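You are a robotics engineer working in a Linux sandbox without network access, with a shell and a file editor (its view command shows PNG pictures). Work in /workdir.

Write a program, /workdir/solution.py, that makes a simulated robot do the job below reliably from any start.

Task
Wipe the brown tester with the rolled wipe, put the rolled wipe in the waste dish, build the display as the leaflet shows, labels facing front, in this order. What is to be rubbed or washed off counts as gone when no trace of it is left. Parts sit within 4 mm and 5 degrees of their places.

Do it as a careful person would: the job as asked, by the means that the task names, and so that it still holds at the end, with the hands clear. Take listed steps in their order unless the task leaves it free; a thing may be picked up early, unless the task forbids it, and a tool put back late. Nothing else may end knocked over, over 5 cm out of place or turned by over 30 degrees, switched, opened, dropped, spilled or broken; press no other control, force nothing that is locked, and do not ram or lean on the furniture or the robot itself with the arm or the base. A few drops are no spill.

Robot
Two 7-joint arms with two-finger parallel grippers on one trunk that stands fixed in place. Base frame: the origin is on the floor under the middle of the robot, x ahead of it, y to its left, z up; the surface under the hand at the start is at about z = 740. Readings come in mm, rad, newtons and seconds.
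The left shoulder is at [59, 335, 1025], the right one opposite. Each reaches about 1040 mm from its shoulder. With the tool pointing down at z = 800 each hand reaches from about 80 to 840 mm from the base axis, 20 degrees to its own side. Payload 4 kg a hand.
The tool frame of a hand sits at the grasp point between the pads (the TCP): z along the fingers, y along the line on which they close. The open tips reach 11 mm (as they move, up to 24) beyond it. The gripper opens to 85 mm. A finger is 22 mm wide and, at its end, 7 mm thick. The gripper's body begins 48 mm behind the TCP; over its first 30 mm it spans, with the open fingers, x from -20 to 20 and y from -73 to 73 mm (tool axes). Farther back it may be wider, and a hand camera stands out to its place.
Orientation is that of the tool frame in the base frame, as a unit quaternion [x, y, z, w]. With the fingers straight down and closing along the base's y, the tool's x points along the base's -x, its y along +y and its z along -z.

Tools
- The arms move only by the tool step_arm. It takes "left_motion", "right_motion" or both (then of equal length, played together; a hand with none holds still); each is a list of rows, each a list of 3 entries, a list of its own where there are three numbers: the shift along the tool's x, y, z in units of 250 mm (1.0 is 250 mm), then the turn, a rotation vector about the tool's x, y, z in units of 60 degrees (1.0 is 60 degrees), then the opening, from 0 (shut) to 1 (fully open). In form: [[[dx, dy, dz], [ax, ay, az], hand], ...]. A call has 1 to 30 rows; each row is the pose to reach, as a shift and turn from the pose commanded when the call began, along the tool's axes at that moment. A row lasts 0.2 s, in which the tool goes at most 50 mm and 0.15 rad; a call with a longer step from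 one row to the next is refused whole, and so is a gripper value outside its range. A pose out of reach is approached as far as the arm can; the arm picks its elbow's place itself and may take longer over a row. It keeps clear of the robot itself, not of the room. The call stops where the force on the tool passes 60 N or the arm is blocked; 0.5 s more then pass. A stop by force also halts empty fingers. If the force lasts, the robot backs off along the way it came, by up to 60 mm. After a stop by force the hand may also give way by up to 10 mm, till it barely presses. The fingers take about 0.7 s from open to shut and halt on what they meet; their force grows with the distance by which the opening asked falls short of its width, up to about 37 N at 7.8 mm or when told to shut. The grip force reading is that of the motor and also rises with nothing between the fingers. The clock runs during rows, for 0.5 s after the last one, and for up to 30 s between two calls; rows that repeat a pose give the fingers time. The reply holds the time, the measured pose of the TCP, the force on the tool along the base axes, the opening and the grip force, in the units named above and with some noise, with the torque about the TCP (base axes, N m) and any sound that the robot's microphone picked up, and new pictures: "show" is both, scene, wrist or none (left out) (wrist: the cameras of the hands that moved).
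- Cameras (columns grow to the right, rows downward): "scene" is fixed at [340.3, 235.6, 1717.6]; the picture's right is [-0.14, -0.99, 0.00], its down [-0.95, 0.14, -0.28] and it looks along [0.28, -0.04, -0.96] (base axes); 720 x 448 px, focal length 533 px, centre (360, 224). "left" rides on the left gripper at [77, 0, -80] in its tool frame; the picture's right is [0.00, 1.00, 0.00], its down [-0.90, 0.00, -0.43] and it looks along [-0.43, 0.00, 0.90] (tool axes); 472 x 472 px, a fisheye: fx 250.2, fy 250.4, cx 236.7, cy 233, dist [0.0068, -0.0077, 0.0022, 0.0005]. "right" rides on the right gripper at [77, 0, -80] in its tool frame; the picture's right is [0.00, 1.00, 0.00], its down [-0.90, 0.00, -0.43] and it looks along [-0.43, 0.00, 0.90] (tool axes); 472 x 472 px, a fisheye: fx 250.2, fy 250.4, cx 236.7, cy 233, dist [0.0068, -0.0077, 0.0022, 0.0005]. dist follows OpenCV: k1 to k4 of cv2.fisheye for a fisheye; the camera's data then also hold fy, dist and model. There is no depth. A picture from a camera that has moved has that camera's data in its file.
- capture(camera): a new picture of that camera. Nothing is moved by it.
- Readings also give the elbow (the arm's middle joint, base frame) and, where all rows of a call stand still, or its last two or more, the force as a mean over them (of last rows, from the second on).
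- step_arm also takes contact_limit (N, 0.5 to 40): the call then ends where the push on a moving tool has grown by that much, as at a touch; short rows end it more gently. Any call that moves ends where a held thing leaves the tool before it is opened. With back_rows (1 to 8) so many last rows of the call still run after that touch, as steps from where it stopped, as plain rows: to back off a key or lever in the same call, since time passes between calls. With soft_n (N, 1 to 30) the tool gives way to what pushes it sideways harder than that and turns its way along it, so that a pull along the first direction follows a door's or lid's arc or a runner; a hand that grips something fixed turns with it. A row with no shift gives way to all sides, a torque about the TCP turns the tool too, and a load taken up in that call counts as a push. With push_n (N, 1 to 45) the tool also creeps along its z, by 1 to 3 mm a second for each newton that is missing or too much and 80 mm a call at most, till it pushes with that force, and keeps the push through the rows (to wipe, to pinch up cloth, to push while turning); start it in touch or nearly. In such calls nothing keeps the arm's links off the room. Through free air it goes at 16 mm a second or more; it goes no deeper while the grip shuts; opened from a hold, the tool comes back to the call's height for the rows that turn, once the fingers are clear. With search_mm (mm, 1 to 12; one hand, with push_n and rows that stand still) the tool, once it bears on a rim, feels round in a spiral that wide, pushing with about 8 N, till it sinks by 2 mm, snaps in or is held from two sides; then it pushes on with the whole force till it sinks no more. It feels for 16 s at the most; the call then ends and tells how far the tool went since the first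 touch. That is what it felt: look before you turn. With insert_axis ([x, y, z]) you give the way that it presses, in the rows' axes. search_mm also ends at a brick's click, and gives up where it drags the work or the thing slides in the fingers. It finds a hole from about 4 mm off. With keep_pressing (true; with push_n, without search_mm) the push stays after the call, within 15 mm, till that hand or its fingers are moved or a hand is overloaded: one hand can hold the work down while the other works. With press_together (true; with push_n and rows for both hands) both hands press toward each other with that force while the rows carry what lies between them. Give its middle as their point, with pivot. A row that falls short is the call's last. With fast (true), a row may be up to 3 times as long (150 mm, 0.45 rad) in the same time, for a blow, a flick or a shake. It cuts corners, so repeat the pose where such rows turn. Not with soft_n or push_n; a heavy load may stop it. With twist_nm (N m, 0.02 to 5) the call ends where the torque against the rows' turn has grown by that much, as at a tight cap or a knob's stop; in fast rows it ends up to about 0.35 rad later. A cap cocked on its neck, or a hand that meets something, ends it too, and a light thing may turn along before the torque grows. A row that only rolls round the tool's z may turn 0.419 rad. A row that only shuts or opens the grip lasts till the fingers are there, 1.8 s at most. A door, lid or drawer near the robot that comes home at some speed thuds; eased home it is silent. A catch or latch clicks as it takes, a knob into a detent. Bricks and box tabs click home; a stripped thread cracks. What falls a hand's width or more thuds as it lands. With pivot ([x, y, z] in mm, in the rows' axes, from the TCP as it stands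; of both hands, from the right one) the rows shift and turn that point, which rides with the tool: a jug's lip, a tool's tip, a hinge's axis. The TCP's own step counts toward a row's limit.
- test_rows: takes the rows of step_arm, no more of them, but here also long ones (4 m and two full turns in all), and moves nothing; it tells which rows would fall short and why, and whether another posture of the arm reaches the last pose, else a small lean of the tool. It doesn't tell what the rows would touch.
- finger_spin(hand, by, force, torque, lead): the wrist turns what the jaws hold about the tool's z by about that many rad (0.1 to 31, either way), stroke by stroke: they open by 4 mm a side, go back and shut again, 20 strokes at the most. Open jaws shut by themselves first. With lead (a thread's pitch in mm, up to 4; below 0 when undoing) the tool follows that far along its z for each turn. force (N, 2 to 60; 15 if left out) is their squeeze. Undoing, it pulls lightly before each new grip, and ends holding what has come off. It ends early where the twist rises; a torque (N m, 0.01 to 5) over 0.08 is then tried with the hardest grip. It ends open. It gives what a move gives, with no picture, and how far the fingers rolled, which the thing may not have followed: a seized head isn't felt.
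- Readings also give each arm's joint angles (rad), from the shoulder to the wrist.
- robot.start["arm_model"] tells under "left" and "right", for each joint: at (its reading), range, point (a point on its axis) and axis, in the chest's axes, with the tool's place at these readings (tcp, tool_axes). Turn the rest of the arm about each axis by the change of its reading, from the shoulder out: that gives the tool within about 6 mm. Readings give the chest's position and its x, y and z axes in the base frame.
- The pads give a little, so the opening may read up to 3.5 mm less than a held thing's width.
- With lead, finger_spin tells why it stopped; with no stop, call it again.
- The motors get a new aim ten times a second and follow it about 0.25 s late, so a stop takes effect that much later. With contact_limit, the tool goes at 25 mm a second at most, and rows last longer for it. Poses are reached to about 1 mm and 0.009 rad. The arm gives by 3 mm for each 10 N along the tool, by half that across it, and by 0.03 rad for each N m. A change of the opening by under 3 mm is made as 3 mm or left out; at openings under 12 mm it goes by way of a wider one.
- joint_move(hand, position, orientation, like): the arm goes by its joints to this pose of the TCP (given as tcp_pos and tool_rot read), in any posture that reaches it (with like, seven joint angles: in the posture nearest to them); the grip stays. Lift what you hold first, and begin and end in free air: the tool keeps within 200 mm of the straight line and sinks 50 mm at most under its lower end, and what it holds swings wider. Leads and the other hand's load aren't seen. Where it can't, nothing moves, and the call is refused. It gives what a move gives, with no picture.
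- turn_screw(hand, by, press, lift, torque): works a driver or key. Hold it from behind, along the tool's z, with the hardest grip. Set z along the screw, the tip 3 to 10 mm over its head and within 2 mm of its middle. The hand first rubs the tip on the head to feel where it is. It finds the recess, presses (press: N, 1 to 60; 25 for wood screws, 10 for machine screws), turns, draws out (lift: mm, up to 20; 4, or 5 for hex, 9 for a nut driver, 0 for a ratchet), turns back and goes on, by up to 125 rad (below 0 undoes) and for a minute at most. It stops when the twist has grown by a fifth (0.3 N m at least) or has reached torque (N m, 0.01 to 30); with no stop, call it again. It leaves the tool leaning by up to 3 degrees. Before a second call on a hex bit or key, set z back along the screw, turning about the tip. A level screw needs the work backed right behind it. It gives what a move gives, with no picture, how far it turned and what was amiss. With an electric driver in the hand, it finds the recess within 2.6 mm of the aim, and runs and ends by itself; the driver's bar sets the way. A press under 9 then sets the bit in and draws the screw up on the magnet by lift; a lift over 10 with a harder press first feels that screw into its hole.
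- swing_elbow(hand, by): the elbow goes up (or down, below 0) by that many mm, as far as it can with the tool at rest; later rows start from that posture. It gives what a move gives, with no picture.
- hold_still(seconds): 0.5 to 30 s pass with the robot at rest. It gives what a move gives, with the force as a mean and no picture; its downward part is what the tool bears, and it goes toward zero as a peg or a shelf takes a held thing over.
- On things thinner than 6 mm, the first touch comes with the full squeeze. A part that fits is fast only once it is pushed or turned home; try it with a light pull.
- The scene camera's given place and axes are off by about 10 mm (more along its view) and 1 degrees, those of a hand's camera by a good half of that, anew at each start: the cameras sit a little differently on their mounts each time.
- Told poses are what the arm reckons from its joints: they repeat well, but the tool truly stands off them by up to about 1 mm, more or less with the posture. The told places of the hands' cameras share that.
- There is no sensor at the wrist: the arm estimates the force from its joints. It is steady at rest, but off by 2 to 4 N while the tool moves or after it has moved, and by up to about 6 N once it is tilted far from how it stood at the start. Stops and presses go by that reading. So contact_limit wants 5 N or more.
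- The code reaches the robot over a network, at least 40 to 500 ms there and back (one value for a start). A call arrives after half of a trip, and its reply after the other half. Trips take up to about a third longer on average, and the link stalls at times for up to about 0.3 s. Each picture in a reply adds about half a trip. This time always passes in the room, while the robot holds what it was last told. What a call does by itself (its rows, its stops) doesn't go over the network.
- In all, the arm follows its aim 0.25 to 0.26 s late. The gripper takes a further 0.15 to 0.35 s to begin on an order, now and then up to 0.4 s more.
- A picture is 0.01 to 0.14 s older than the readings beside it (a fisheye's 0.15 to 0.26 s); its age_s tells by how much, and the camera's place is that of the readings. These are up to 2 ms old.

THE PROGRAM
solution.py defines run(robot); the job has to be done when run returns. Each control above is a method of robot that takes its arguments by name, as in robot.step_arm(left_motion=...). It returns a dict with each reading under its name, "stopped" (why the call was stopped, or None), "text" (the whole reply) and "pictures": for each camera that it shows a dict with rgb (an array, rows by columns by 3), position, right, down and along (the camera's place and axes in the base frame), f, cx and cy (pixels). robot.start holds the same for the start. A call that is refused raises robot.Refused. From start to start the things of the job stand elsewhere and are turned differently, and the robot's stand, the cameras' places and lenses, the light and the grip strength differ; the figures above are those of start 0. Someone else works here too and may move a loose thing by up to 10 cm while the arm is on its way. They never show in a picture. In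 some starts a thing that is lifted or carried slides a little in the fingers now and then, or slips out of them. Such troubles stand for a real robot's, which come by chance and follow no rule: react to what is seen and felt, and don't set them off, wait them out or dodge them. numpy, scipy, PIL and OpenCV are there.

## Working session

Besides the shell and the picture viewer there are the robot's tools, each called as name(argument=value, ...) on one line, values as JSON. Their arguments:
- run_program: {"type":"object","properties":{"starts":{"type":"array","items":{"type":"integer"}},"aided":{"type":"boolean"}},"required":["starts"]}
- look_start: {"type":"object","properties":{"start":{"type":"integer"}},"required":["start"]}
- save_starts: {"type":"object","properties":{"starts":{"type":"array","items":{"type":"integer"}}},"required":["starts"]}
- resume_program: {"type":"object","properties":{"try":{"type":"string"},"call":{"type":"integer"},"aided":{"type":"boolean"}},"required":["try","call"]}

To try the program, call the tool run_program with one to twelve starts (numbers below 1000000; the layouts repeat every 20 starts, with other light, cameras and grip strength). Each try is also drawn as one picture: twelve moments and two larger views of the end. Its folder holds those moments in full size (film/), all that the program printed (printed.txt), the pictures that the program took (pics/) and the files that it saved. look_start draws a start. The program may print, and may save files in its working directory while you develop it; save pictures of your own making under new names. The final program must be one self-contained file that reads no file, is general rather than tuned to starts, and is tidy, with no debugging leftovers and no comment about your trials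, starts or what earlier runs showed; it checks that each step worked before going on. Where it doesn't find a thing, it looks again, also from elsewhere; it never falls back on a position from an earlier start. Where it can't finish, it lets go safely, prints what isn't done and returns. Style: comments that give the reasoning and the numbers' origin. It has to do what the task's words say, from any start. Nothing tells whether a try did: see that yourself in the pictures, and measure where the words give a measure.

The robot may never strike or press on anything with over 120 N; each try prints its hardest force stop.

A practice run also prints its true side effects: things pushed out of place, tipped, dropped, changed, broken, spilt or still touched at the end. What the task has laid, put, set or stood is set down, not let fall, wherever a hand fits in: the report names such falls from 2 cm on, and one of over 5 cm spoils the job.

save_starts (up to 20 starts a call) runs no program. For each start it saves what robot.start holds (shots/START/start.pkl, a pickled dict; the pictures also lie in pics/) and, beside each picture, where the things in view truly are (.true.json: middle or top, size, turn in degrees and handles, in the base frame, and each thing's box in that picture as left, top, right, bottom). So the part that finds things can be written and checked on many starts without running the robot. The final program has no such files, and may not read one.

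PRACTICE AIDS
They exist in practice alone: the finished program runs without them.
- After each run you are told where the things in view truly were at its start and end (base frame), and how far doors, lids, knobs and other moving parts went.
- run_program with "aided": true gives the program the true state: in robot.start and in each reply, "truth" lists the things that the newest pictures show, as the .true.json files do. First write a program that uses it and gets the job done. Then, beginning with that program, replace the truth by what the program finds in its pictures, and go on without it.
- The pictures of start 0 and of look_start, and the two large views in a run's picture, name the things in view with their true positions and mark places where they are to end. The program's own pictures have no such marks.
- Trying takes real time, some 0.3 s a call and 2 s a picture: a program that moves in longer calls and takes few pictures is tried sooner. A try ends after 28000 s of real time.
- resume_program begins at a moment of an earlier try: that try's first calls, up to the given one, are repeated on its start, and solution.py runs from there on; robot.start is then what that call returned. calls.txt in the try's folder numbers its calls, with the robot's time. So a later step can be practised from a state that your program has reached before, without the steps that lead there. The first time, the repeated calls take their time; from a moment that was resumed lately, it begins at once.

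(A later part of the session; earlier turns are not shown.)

View /workdir/v/d.png

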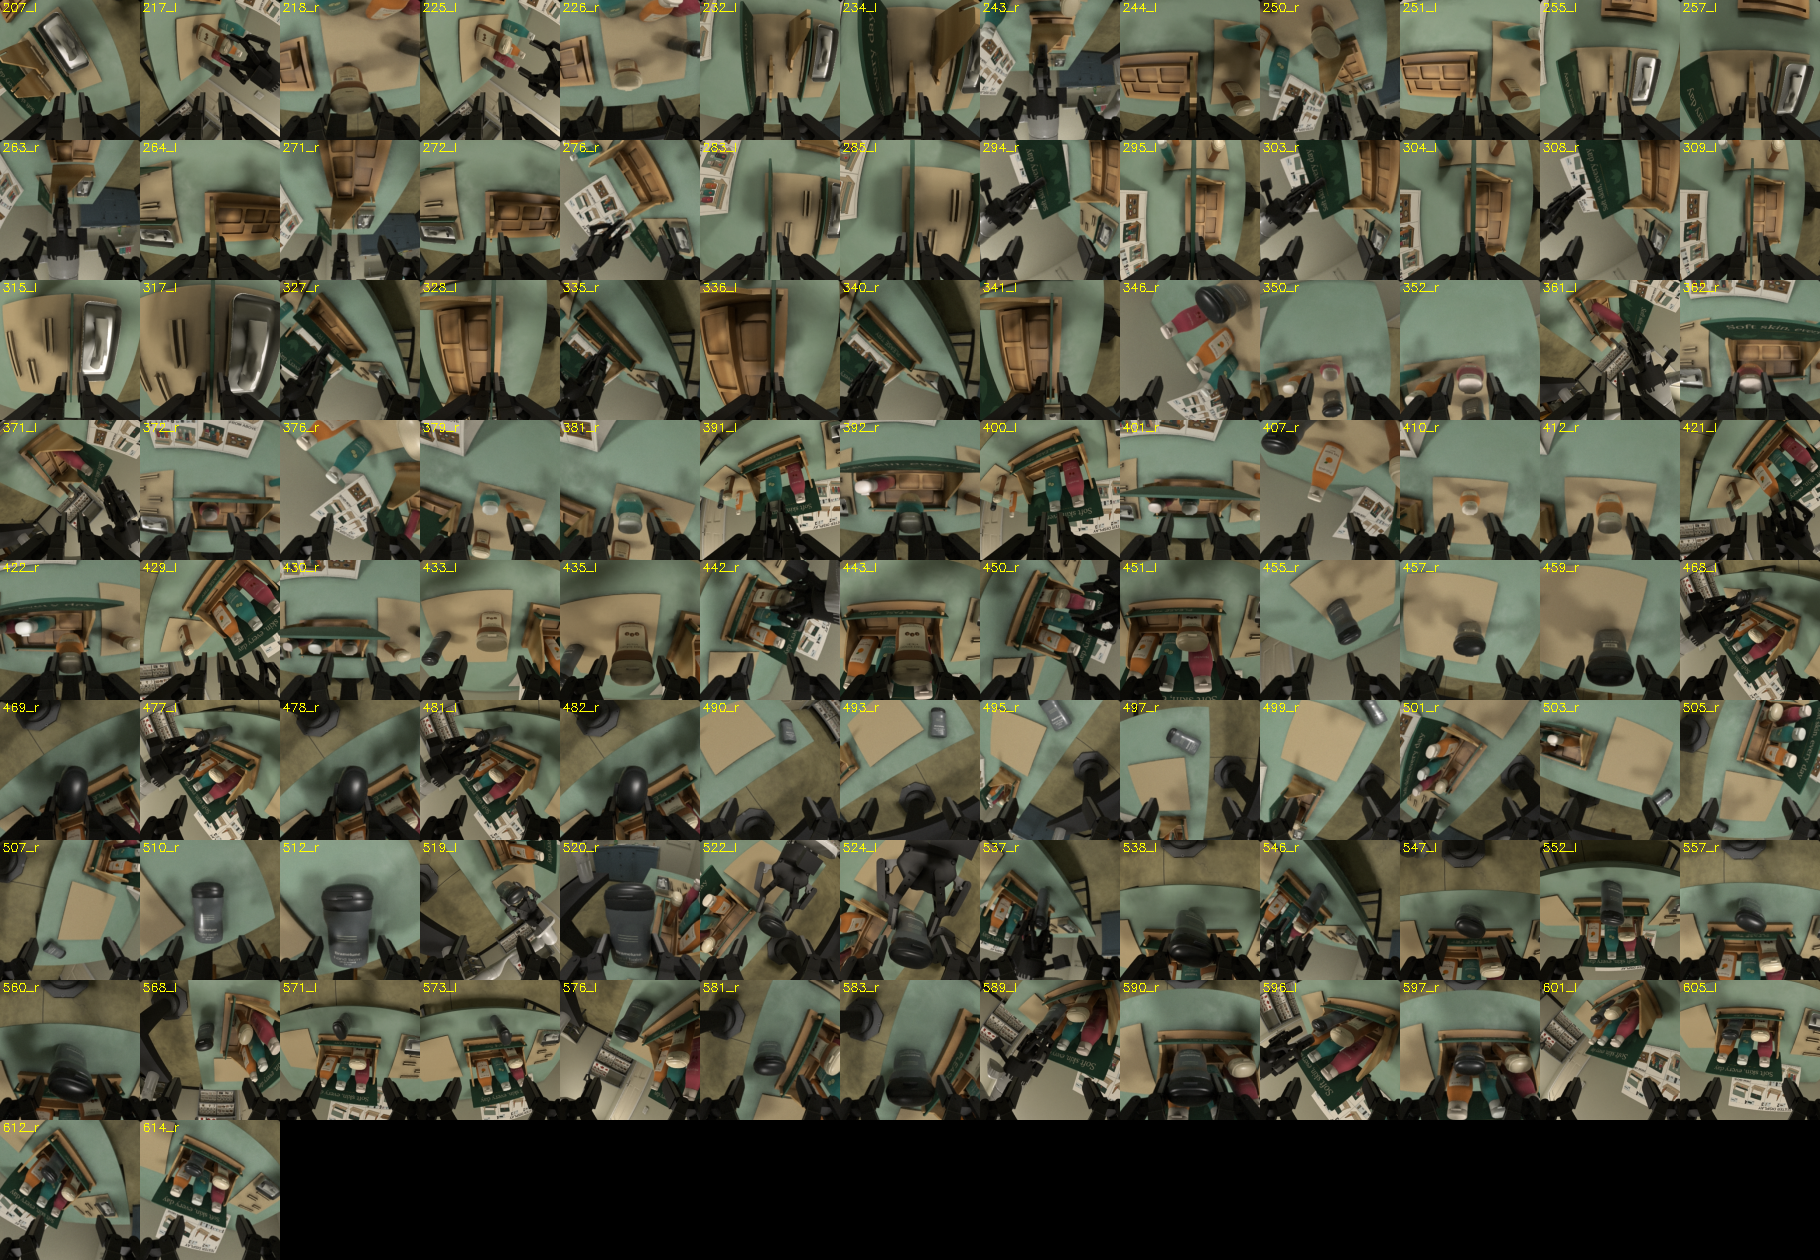

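View /workdir/v/e.png

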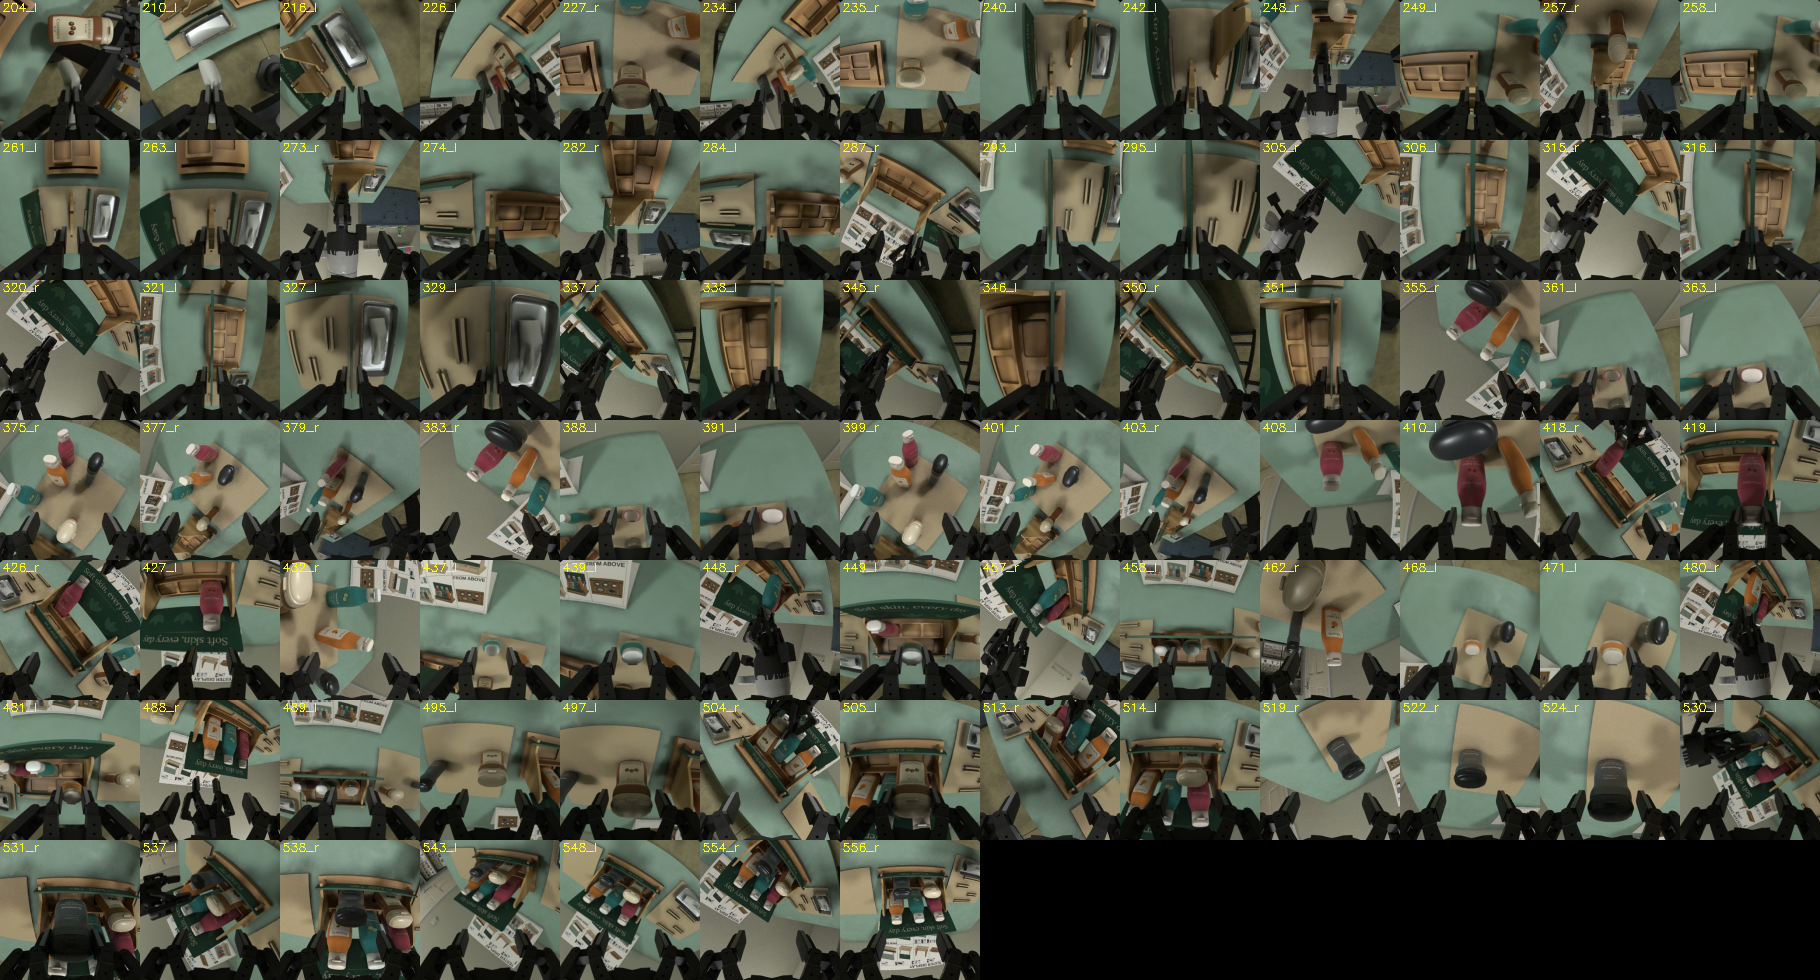

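```bash
cd /workdir && python3 - <<'EOF'
import cv2,numpy as np,glob,os,json
for run in ['044_start123','044_start124']+[f'047_start{n}' for n in (126,128,129,130,132)]:
    print(run,len([f for f in glob.glob(f'runs/{run}/pics/*.png')]))
def sheet(runs,out,first):
    ims=[]
    for run in runs:
        F=[f for f in sorted(glob.glob(f'/workdir/runs/{run}/pics/*.png')) if int(os.path.basename(f)[:3])>first and 'scene' not in f]
        for f in F:
            im=cv2.resize(cv2.imread(f)[20:400,46:426],(112,112),interpolation=cv2.INTER_AREA); cv2.putText(im,run[-3:]+':'+os.path.basename(f)[:5],(2,11),0,.38,(0,255,255),1); ims.append(im)
        while len(ims)%17: ims.append(ims[0]*0)
    cv2.imwrite(f'/workdir/v/{out}.png',np.vstack([np.hstack(ims[i:i+17]) for i in range(0,len(ims),17)]))
sheet(['044_start123','047_start132'],'d',55)
sheet(['047_start126','047_start130'],'e',55)
EOF
```

```text
044_start123 135
044_start124 115
047_start126 117
047_start128 121
047_start129 122
047_start130 121
047_start132 121
```

View /workdir/v/d.png

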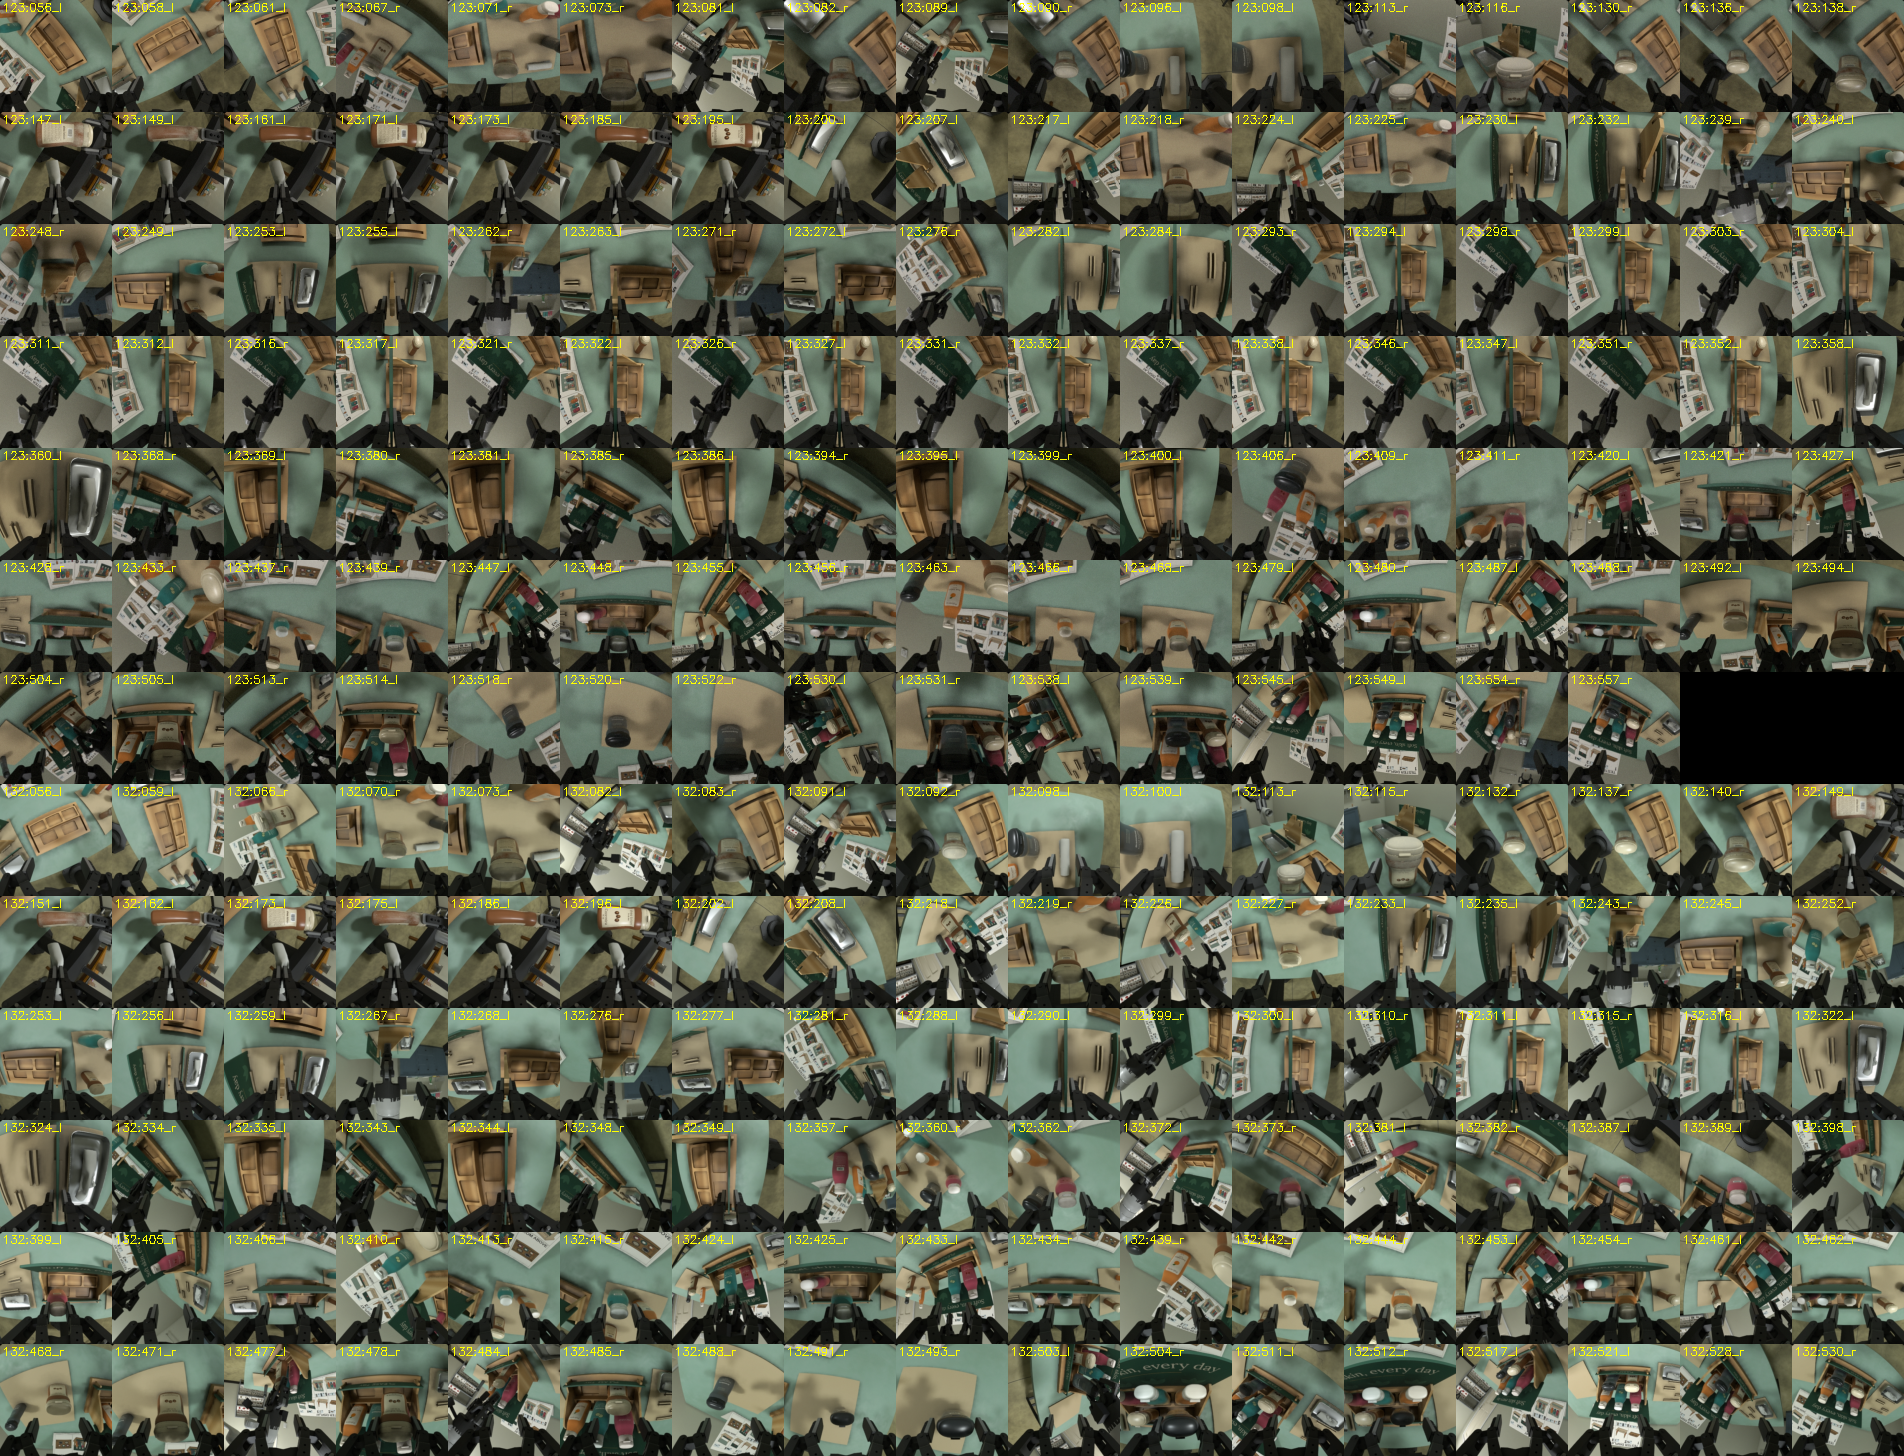

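View /workdir/v/e.png

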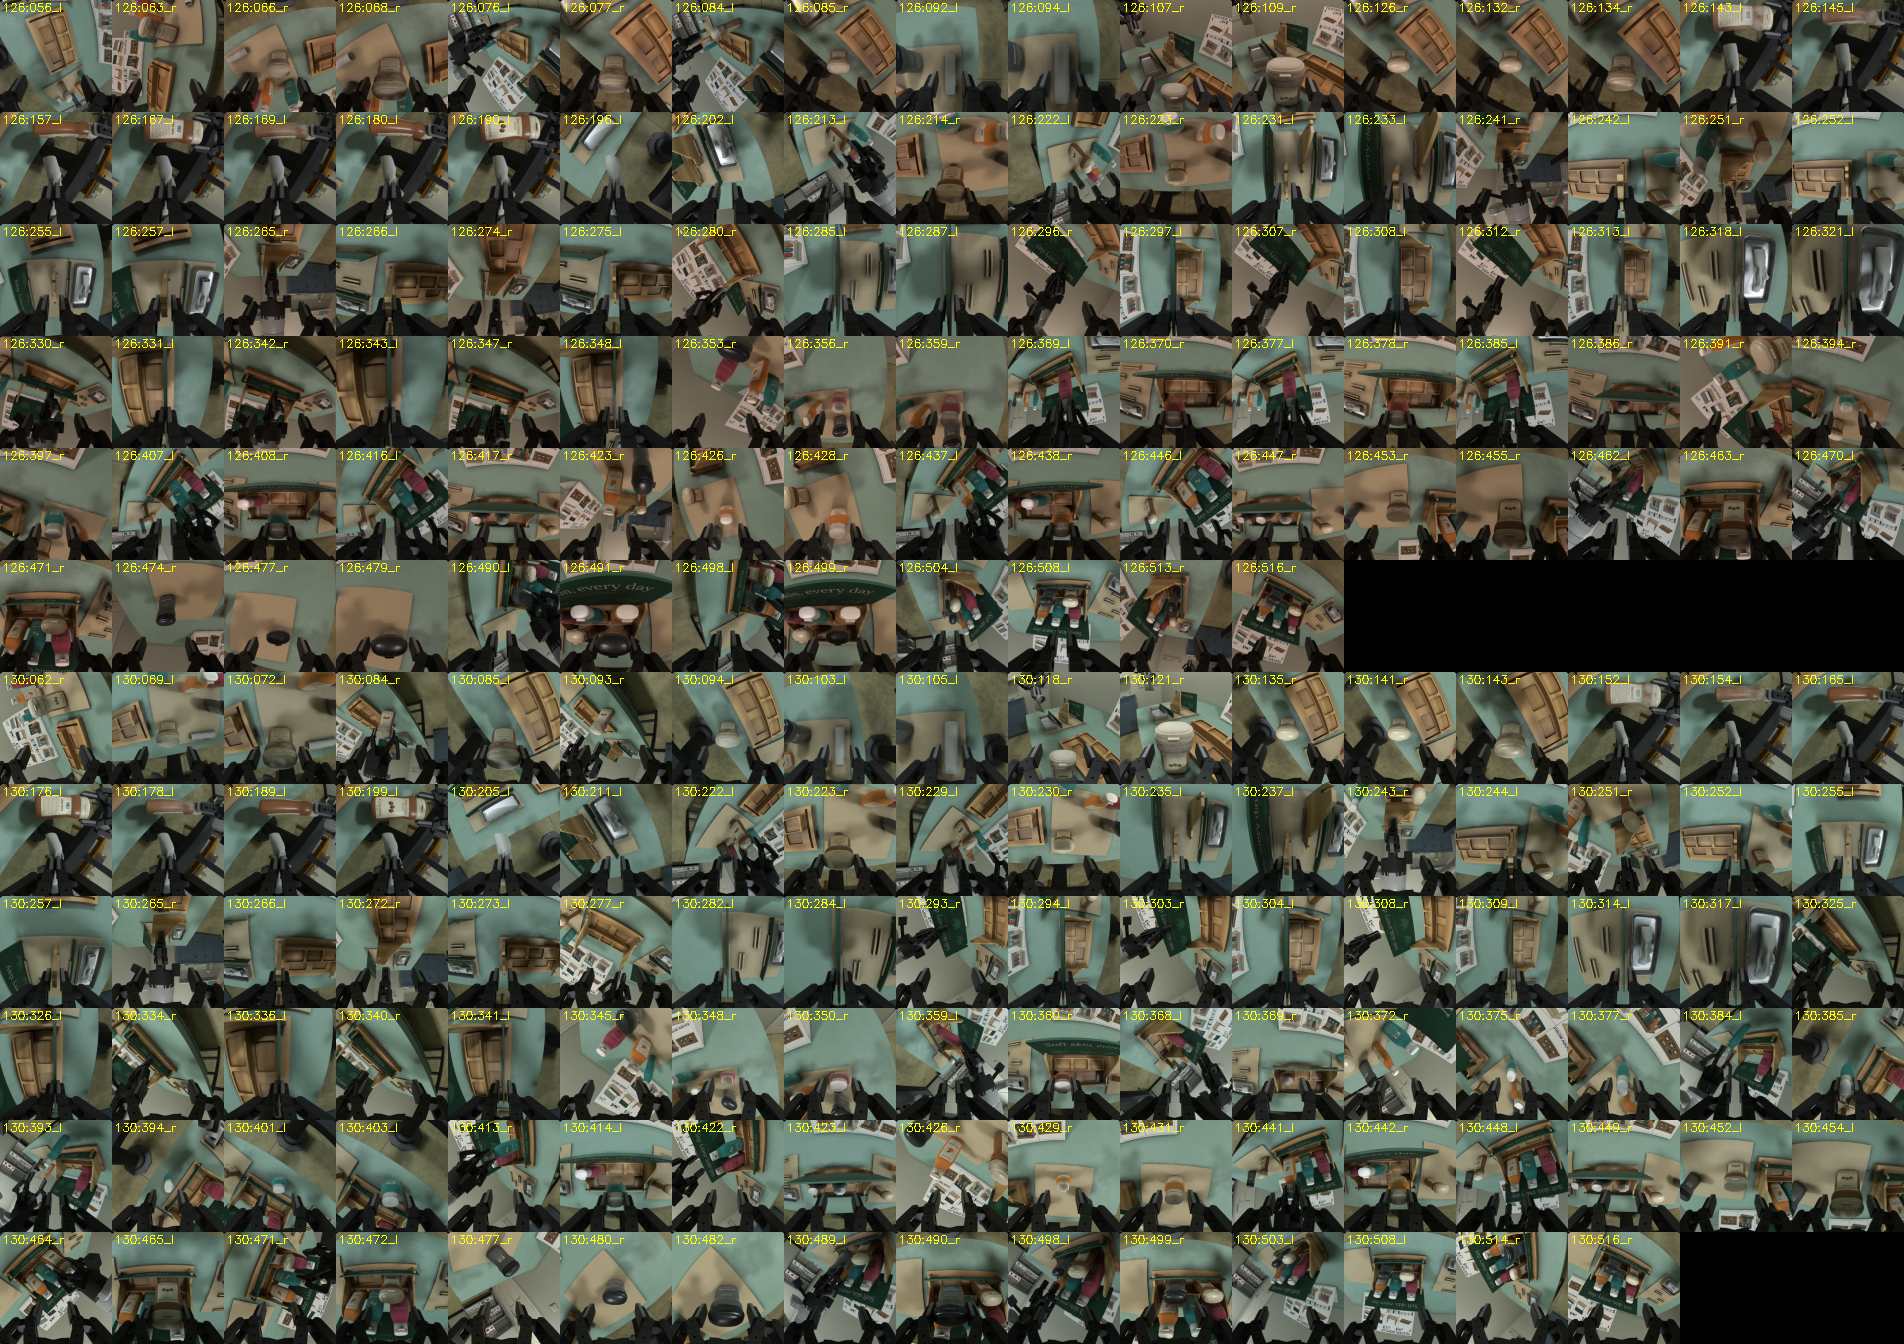

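```bash
cd /workdir && cmp solution.py runs/047_start132/solution.py && echo "same as tested"; awk 'length>120' solution.py | wc -l; grep -n -i -E "open\(|imwrite|imread|pickle|truth|np\.load|debug|todo|trial|practice|earlier run|start [0-9]" solution.py; grep -n "print(" solution.py; grep -n "^import\|^from" solution.py; sed -n 1,24p solution.py
```

```text
same as tested
0
2144:            print(f"Stopped: {trouble}. Not done: {'; '.join(words for words, *_ in steps[done:])}.")
2148:        print(f"Not confirmed: {doubt}.")
8:import contextlib
9:import functools
10:import itertools
12:import cv2
13:import numpy as np
14:from scipy import ndimage
15:from scipy.optimize import least_squares
16:from scipy.spatial.transform import Rotation
"""Wipes the brown tester, throws the wipe away and builds the leaflet's display.

The things are found by fitting their shapes to the hand cameras' pictures. Each part
is looked at before it is gripped, again in the fingers, and once more where it stands.
A step that goes wrong raises Trouble, upon which the robot looks round and tries again.
"""

import contextlib
import functools
import itertools

import cv2
import numpy as np
from scipy import ndimage
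from scipy.optimize import least_squares
from scipy.spatial.transform import Rotation

# ---------------------------------------------------------------------------
# Geometry. Lengths are in mm, angles in degrees unless named otherwise.
# ---------------------------------------------------------------------------

X, Y, Z = np.eye(3)
FLAT = X + Y  # multiplying by this drops a vector's height
```

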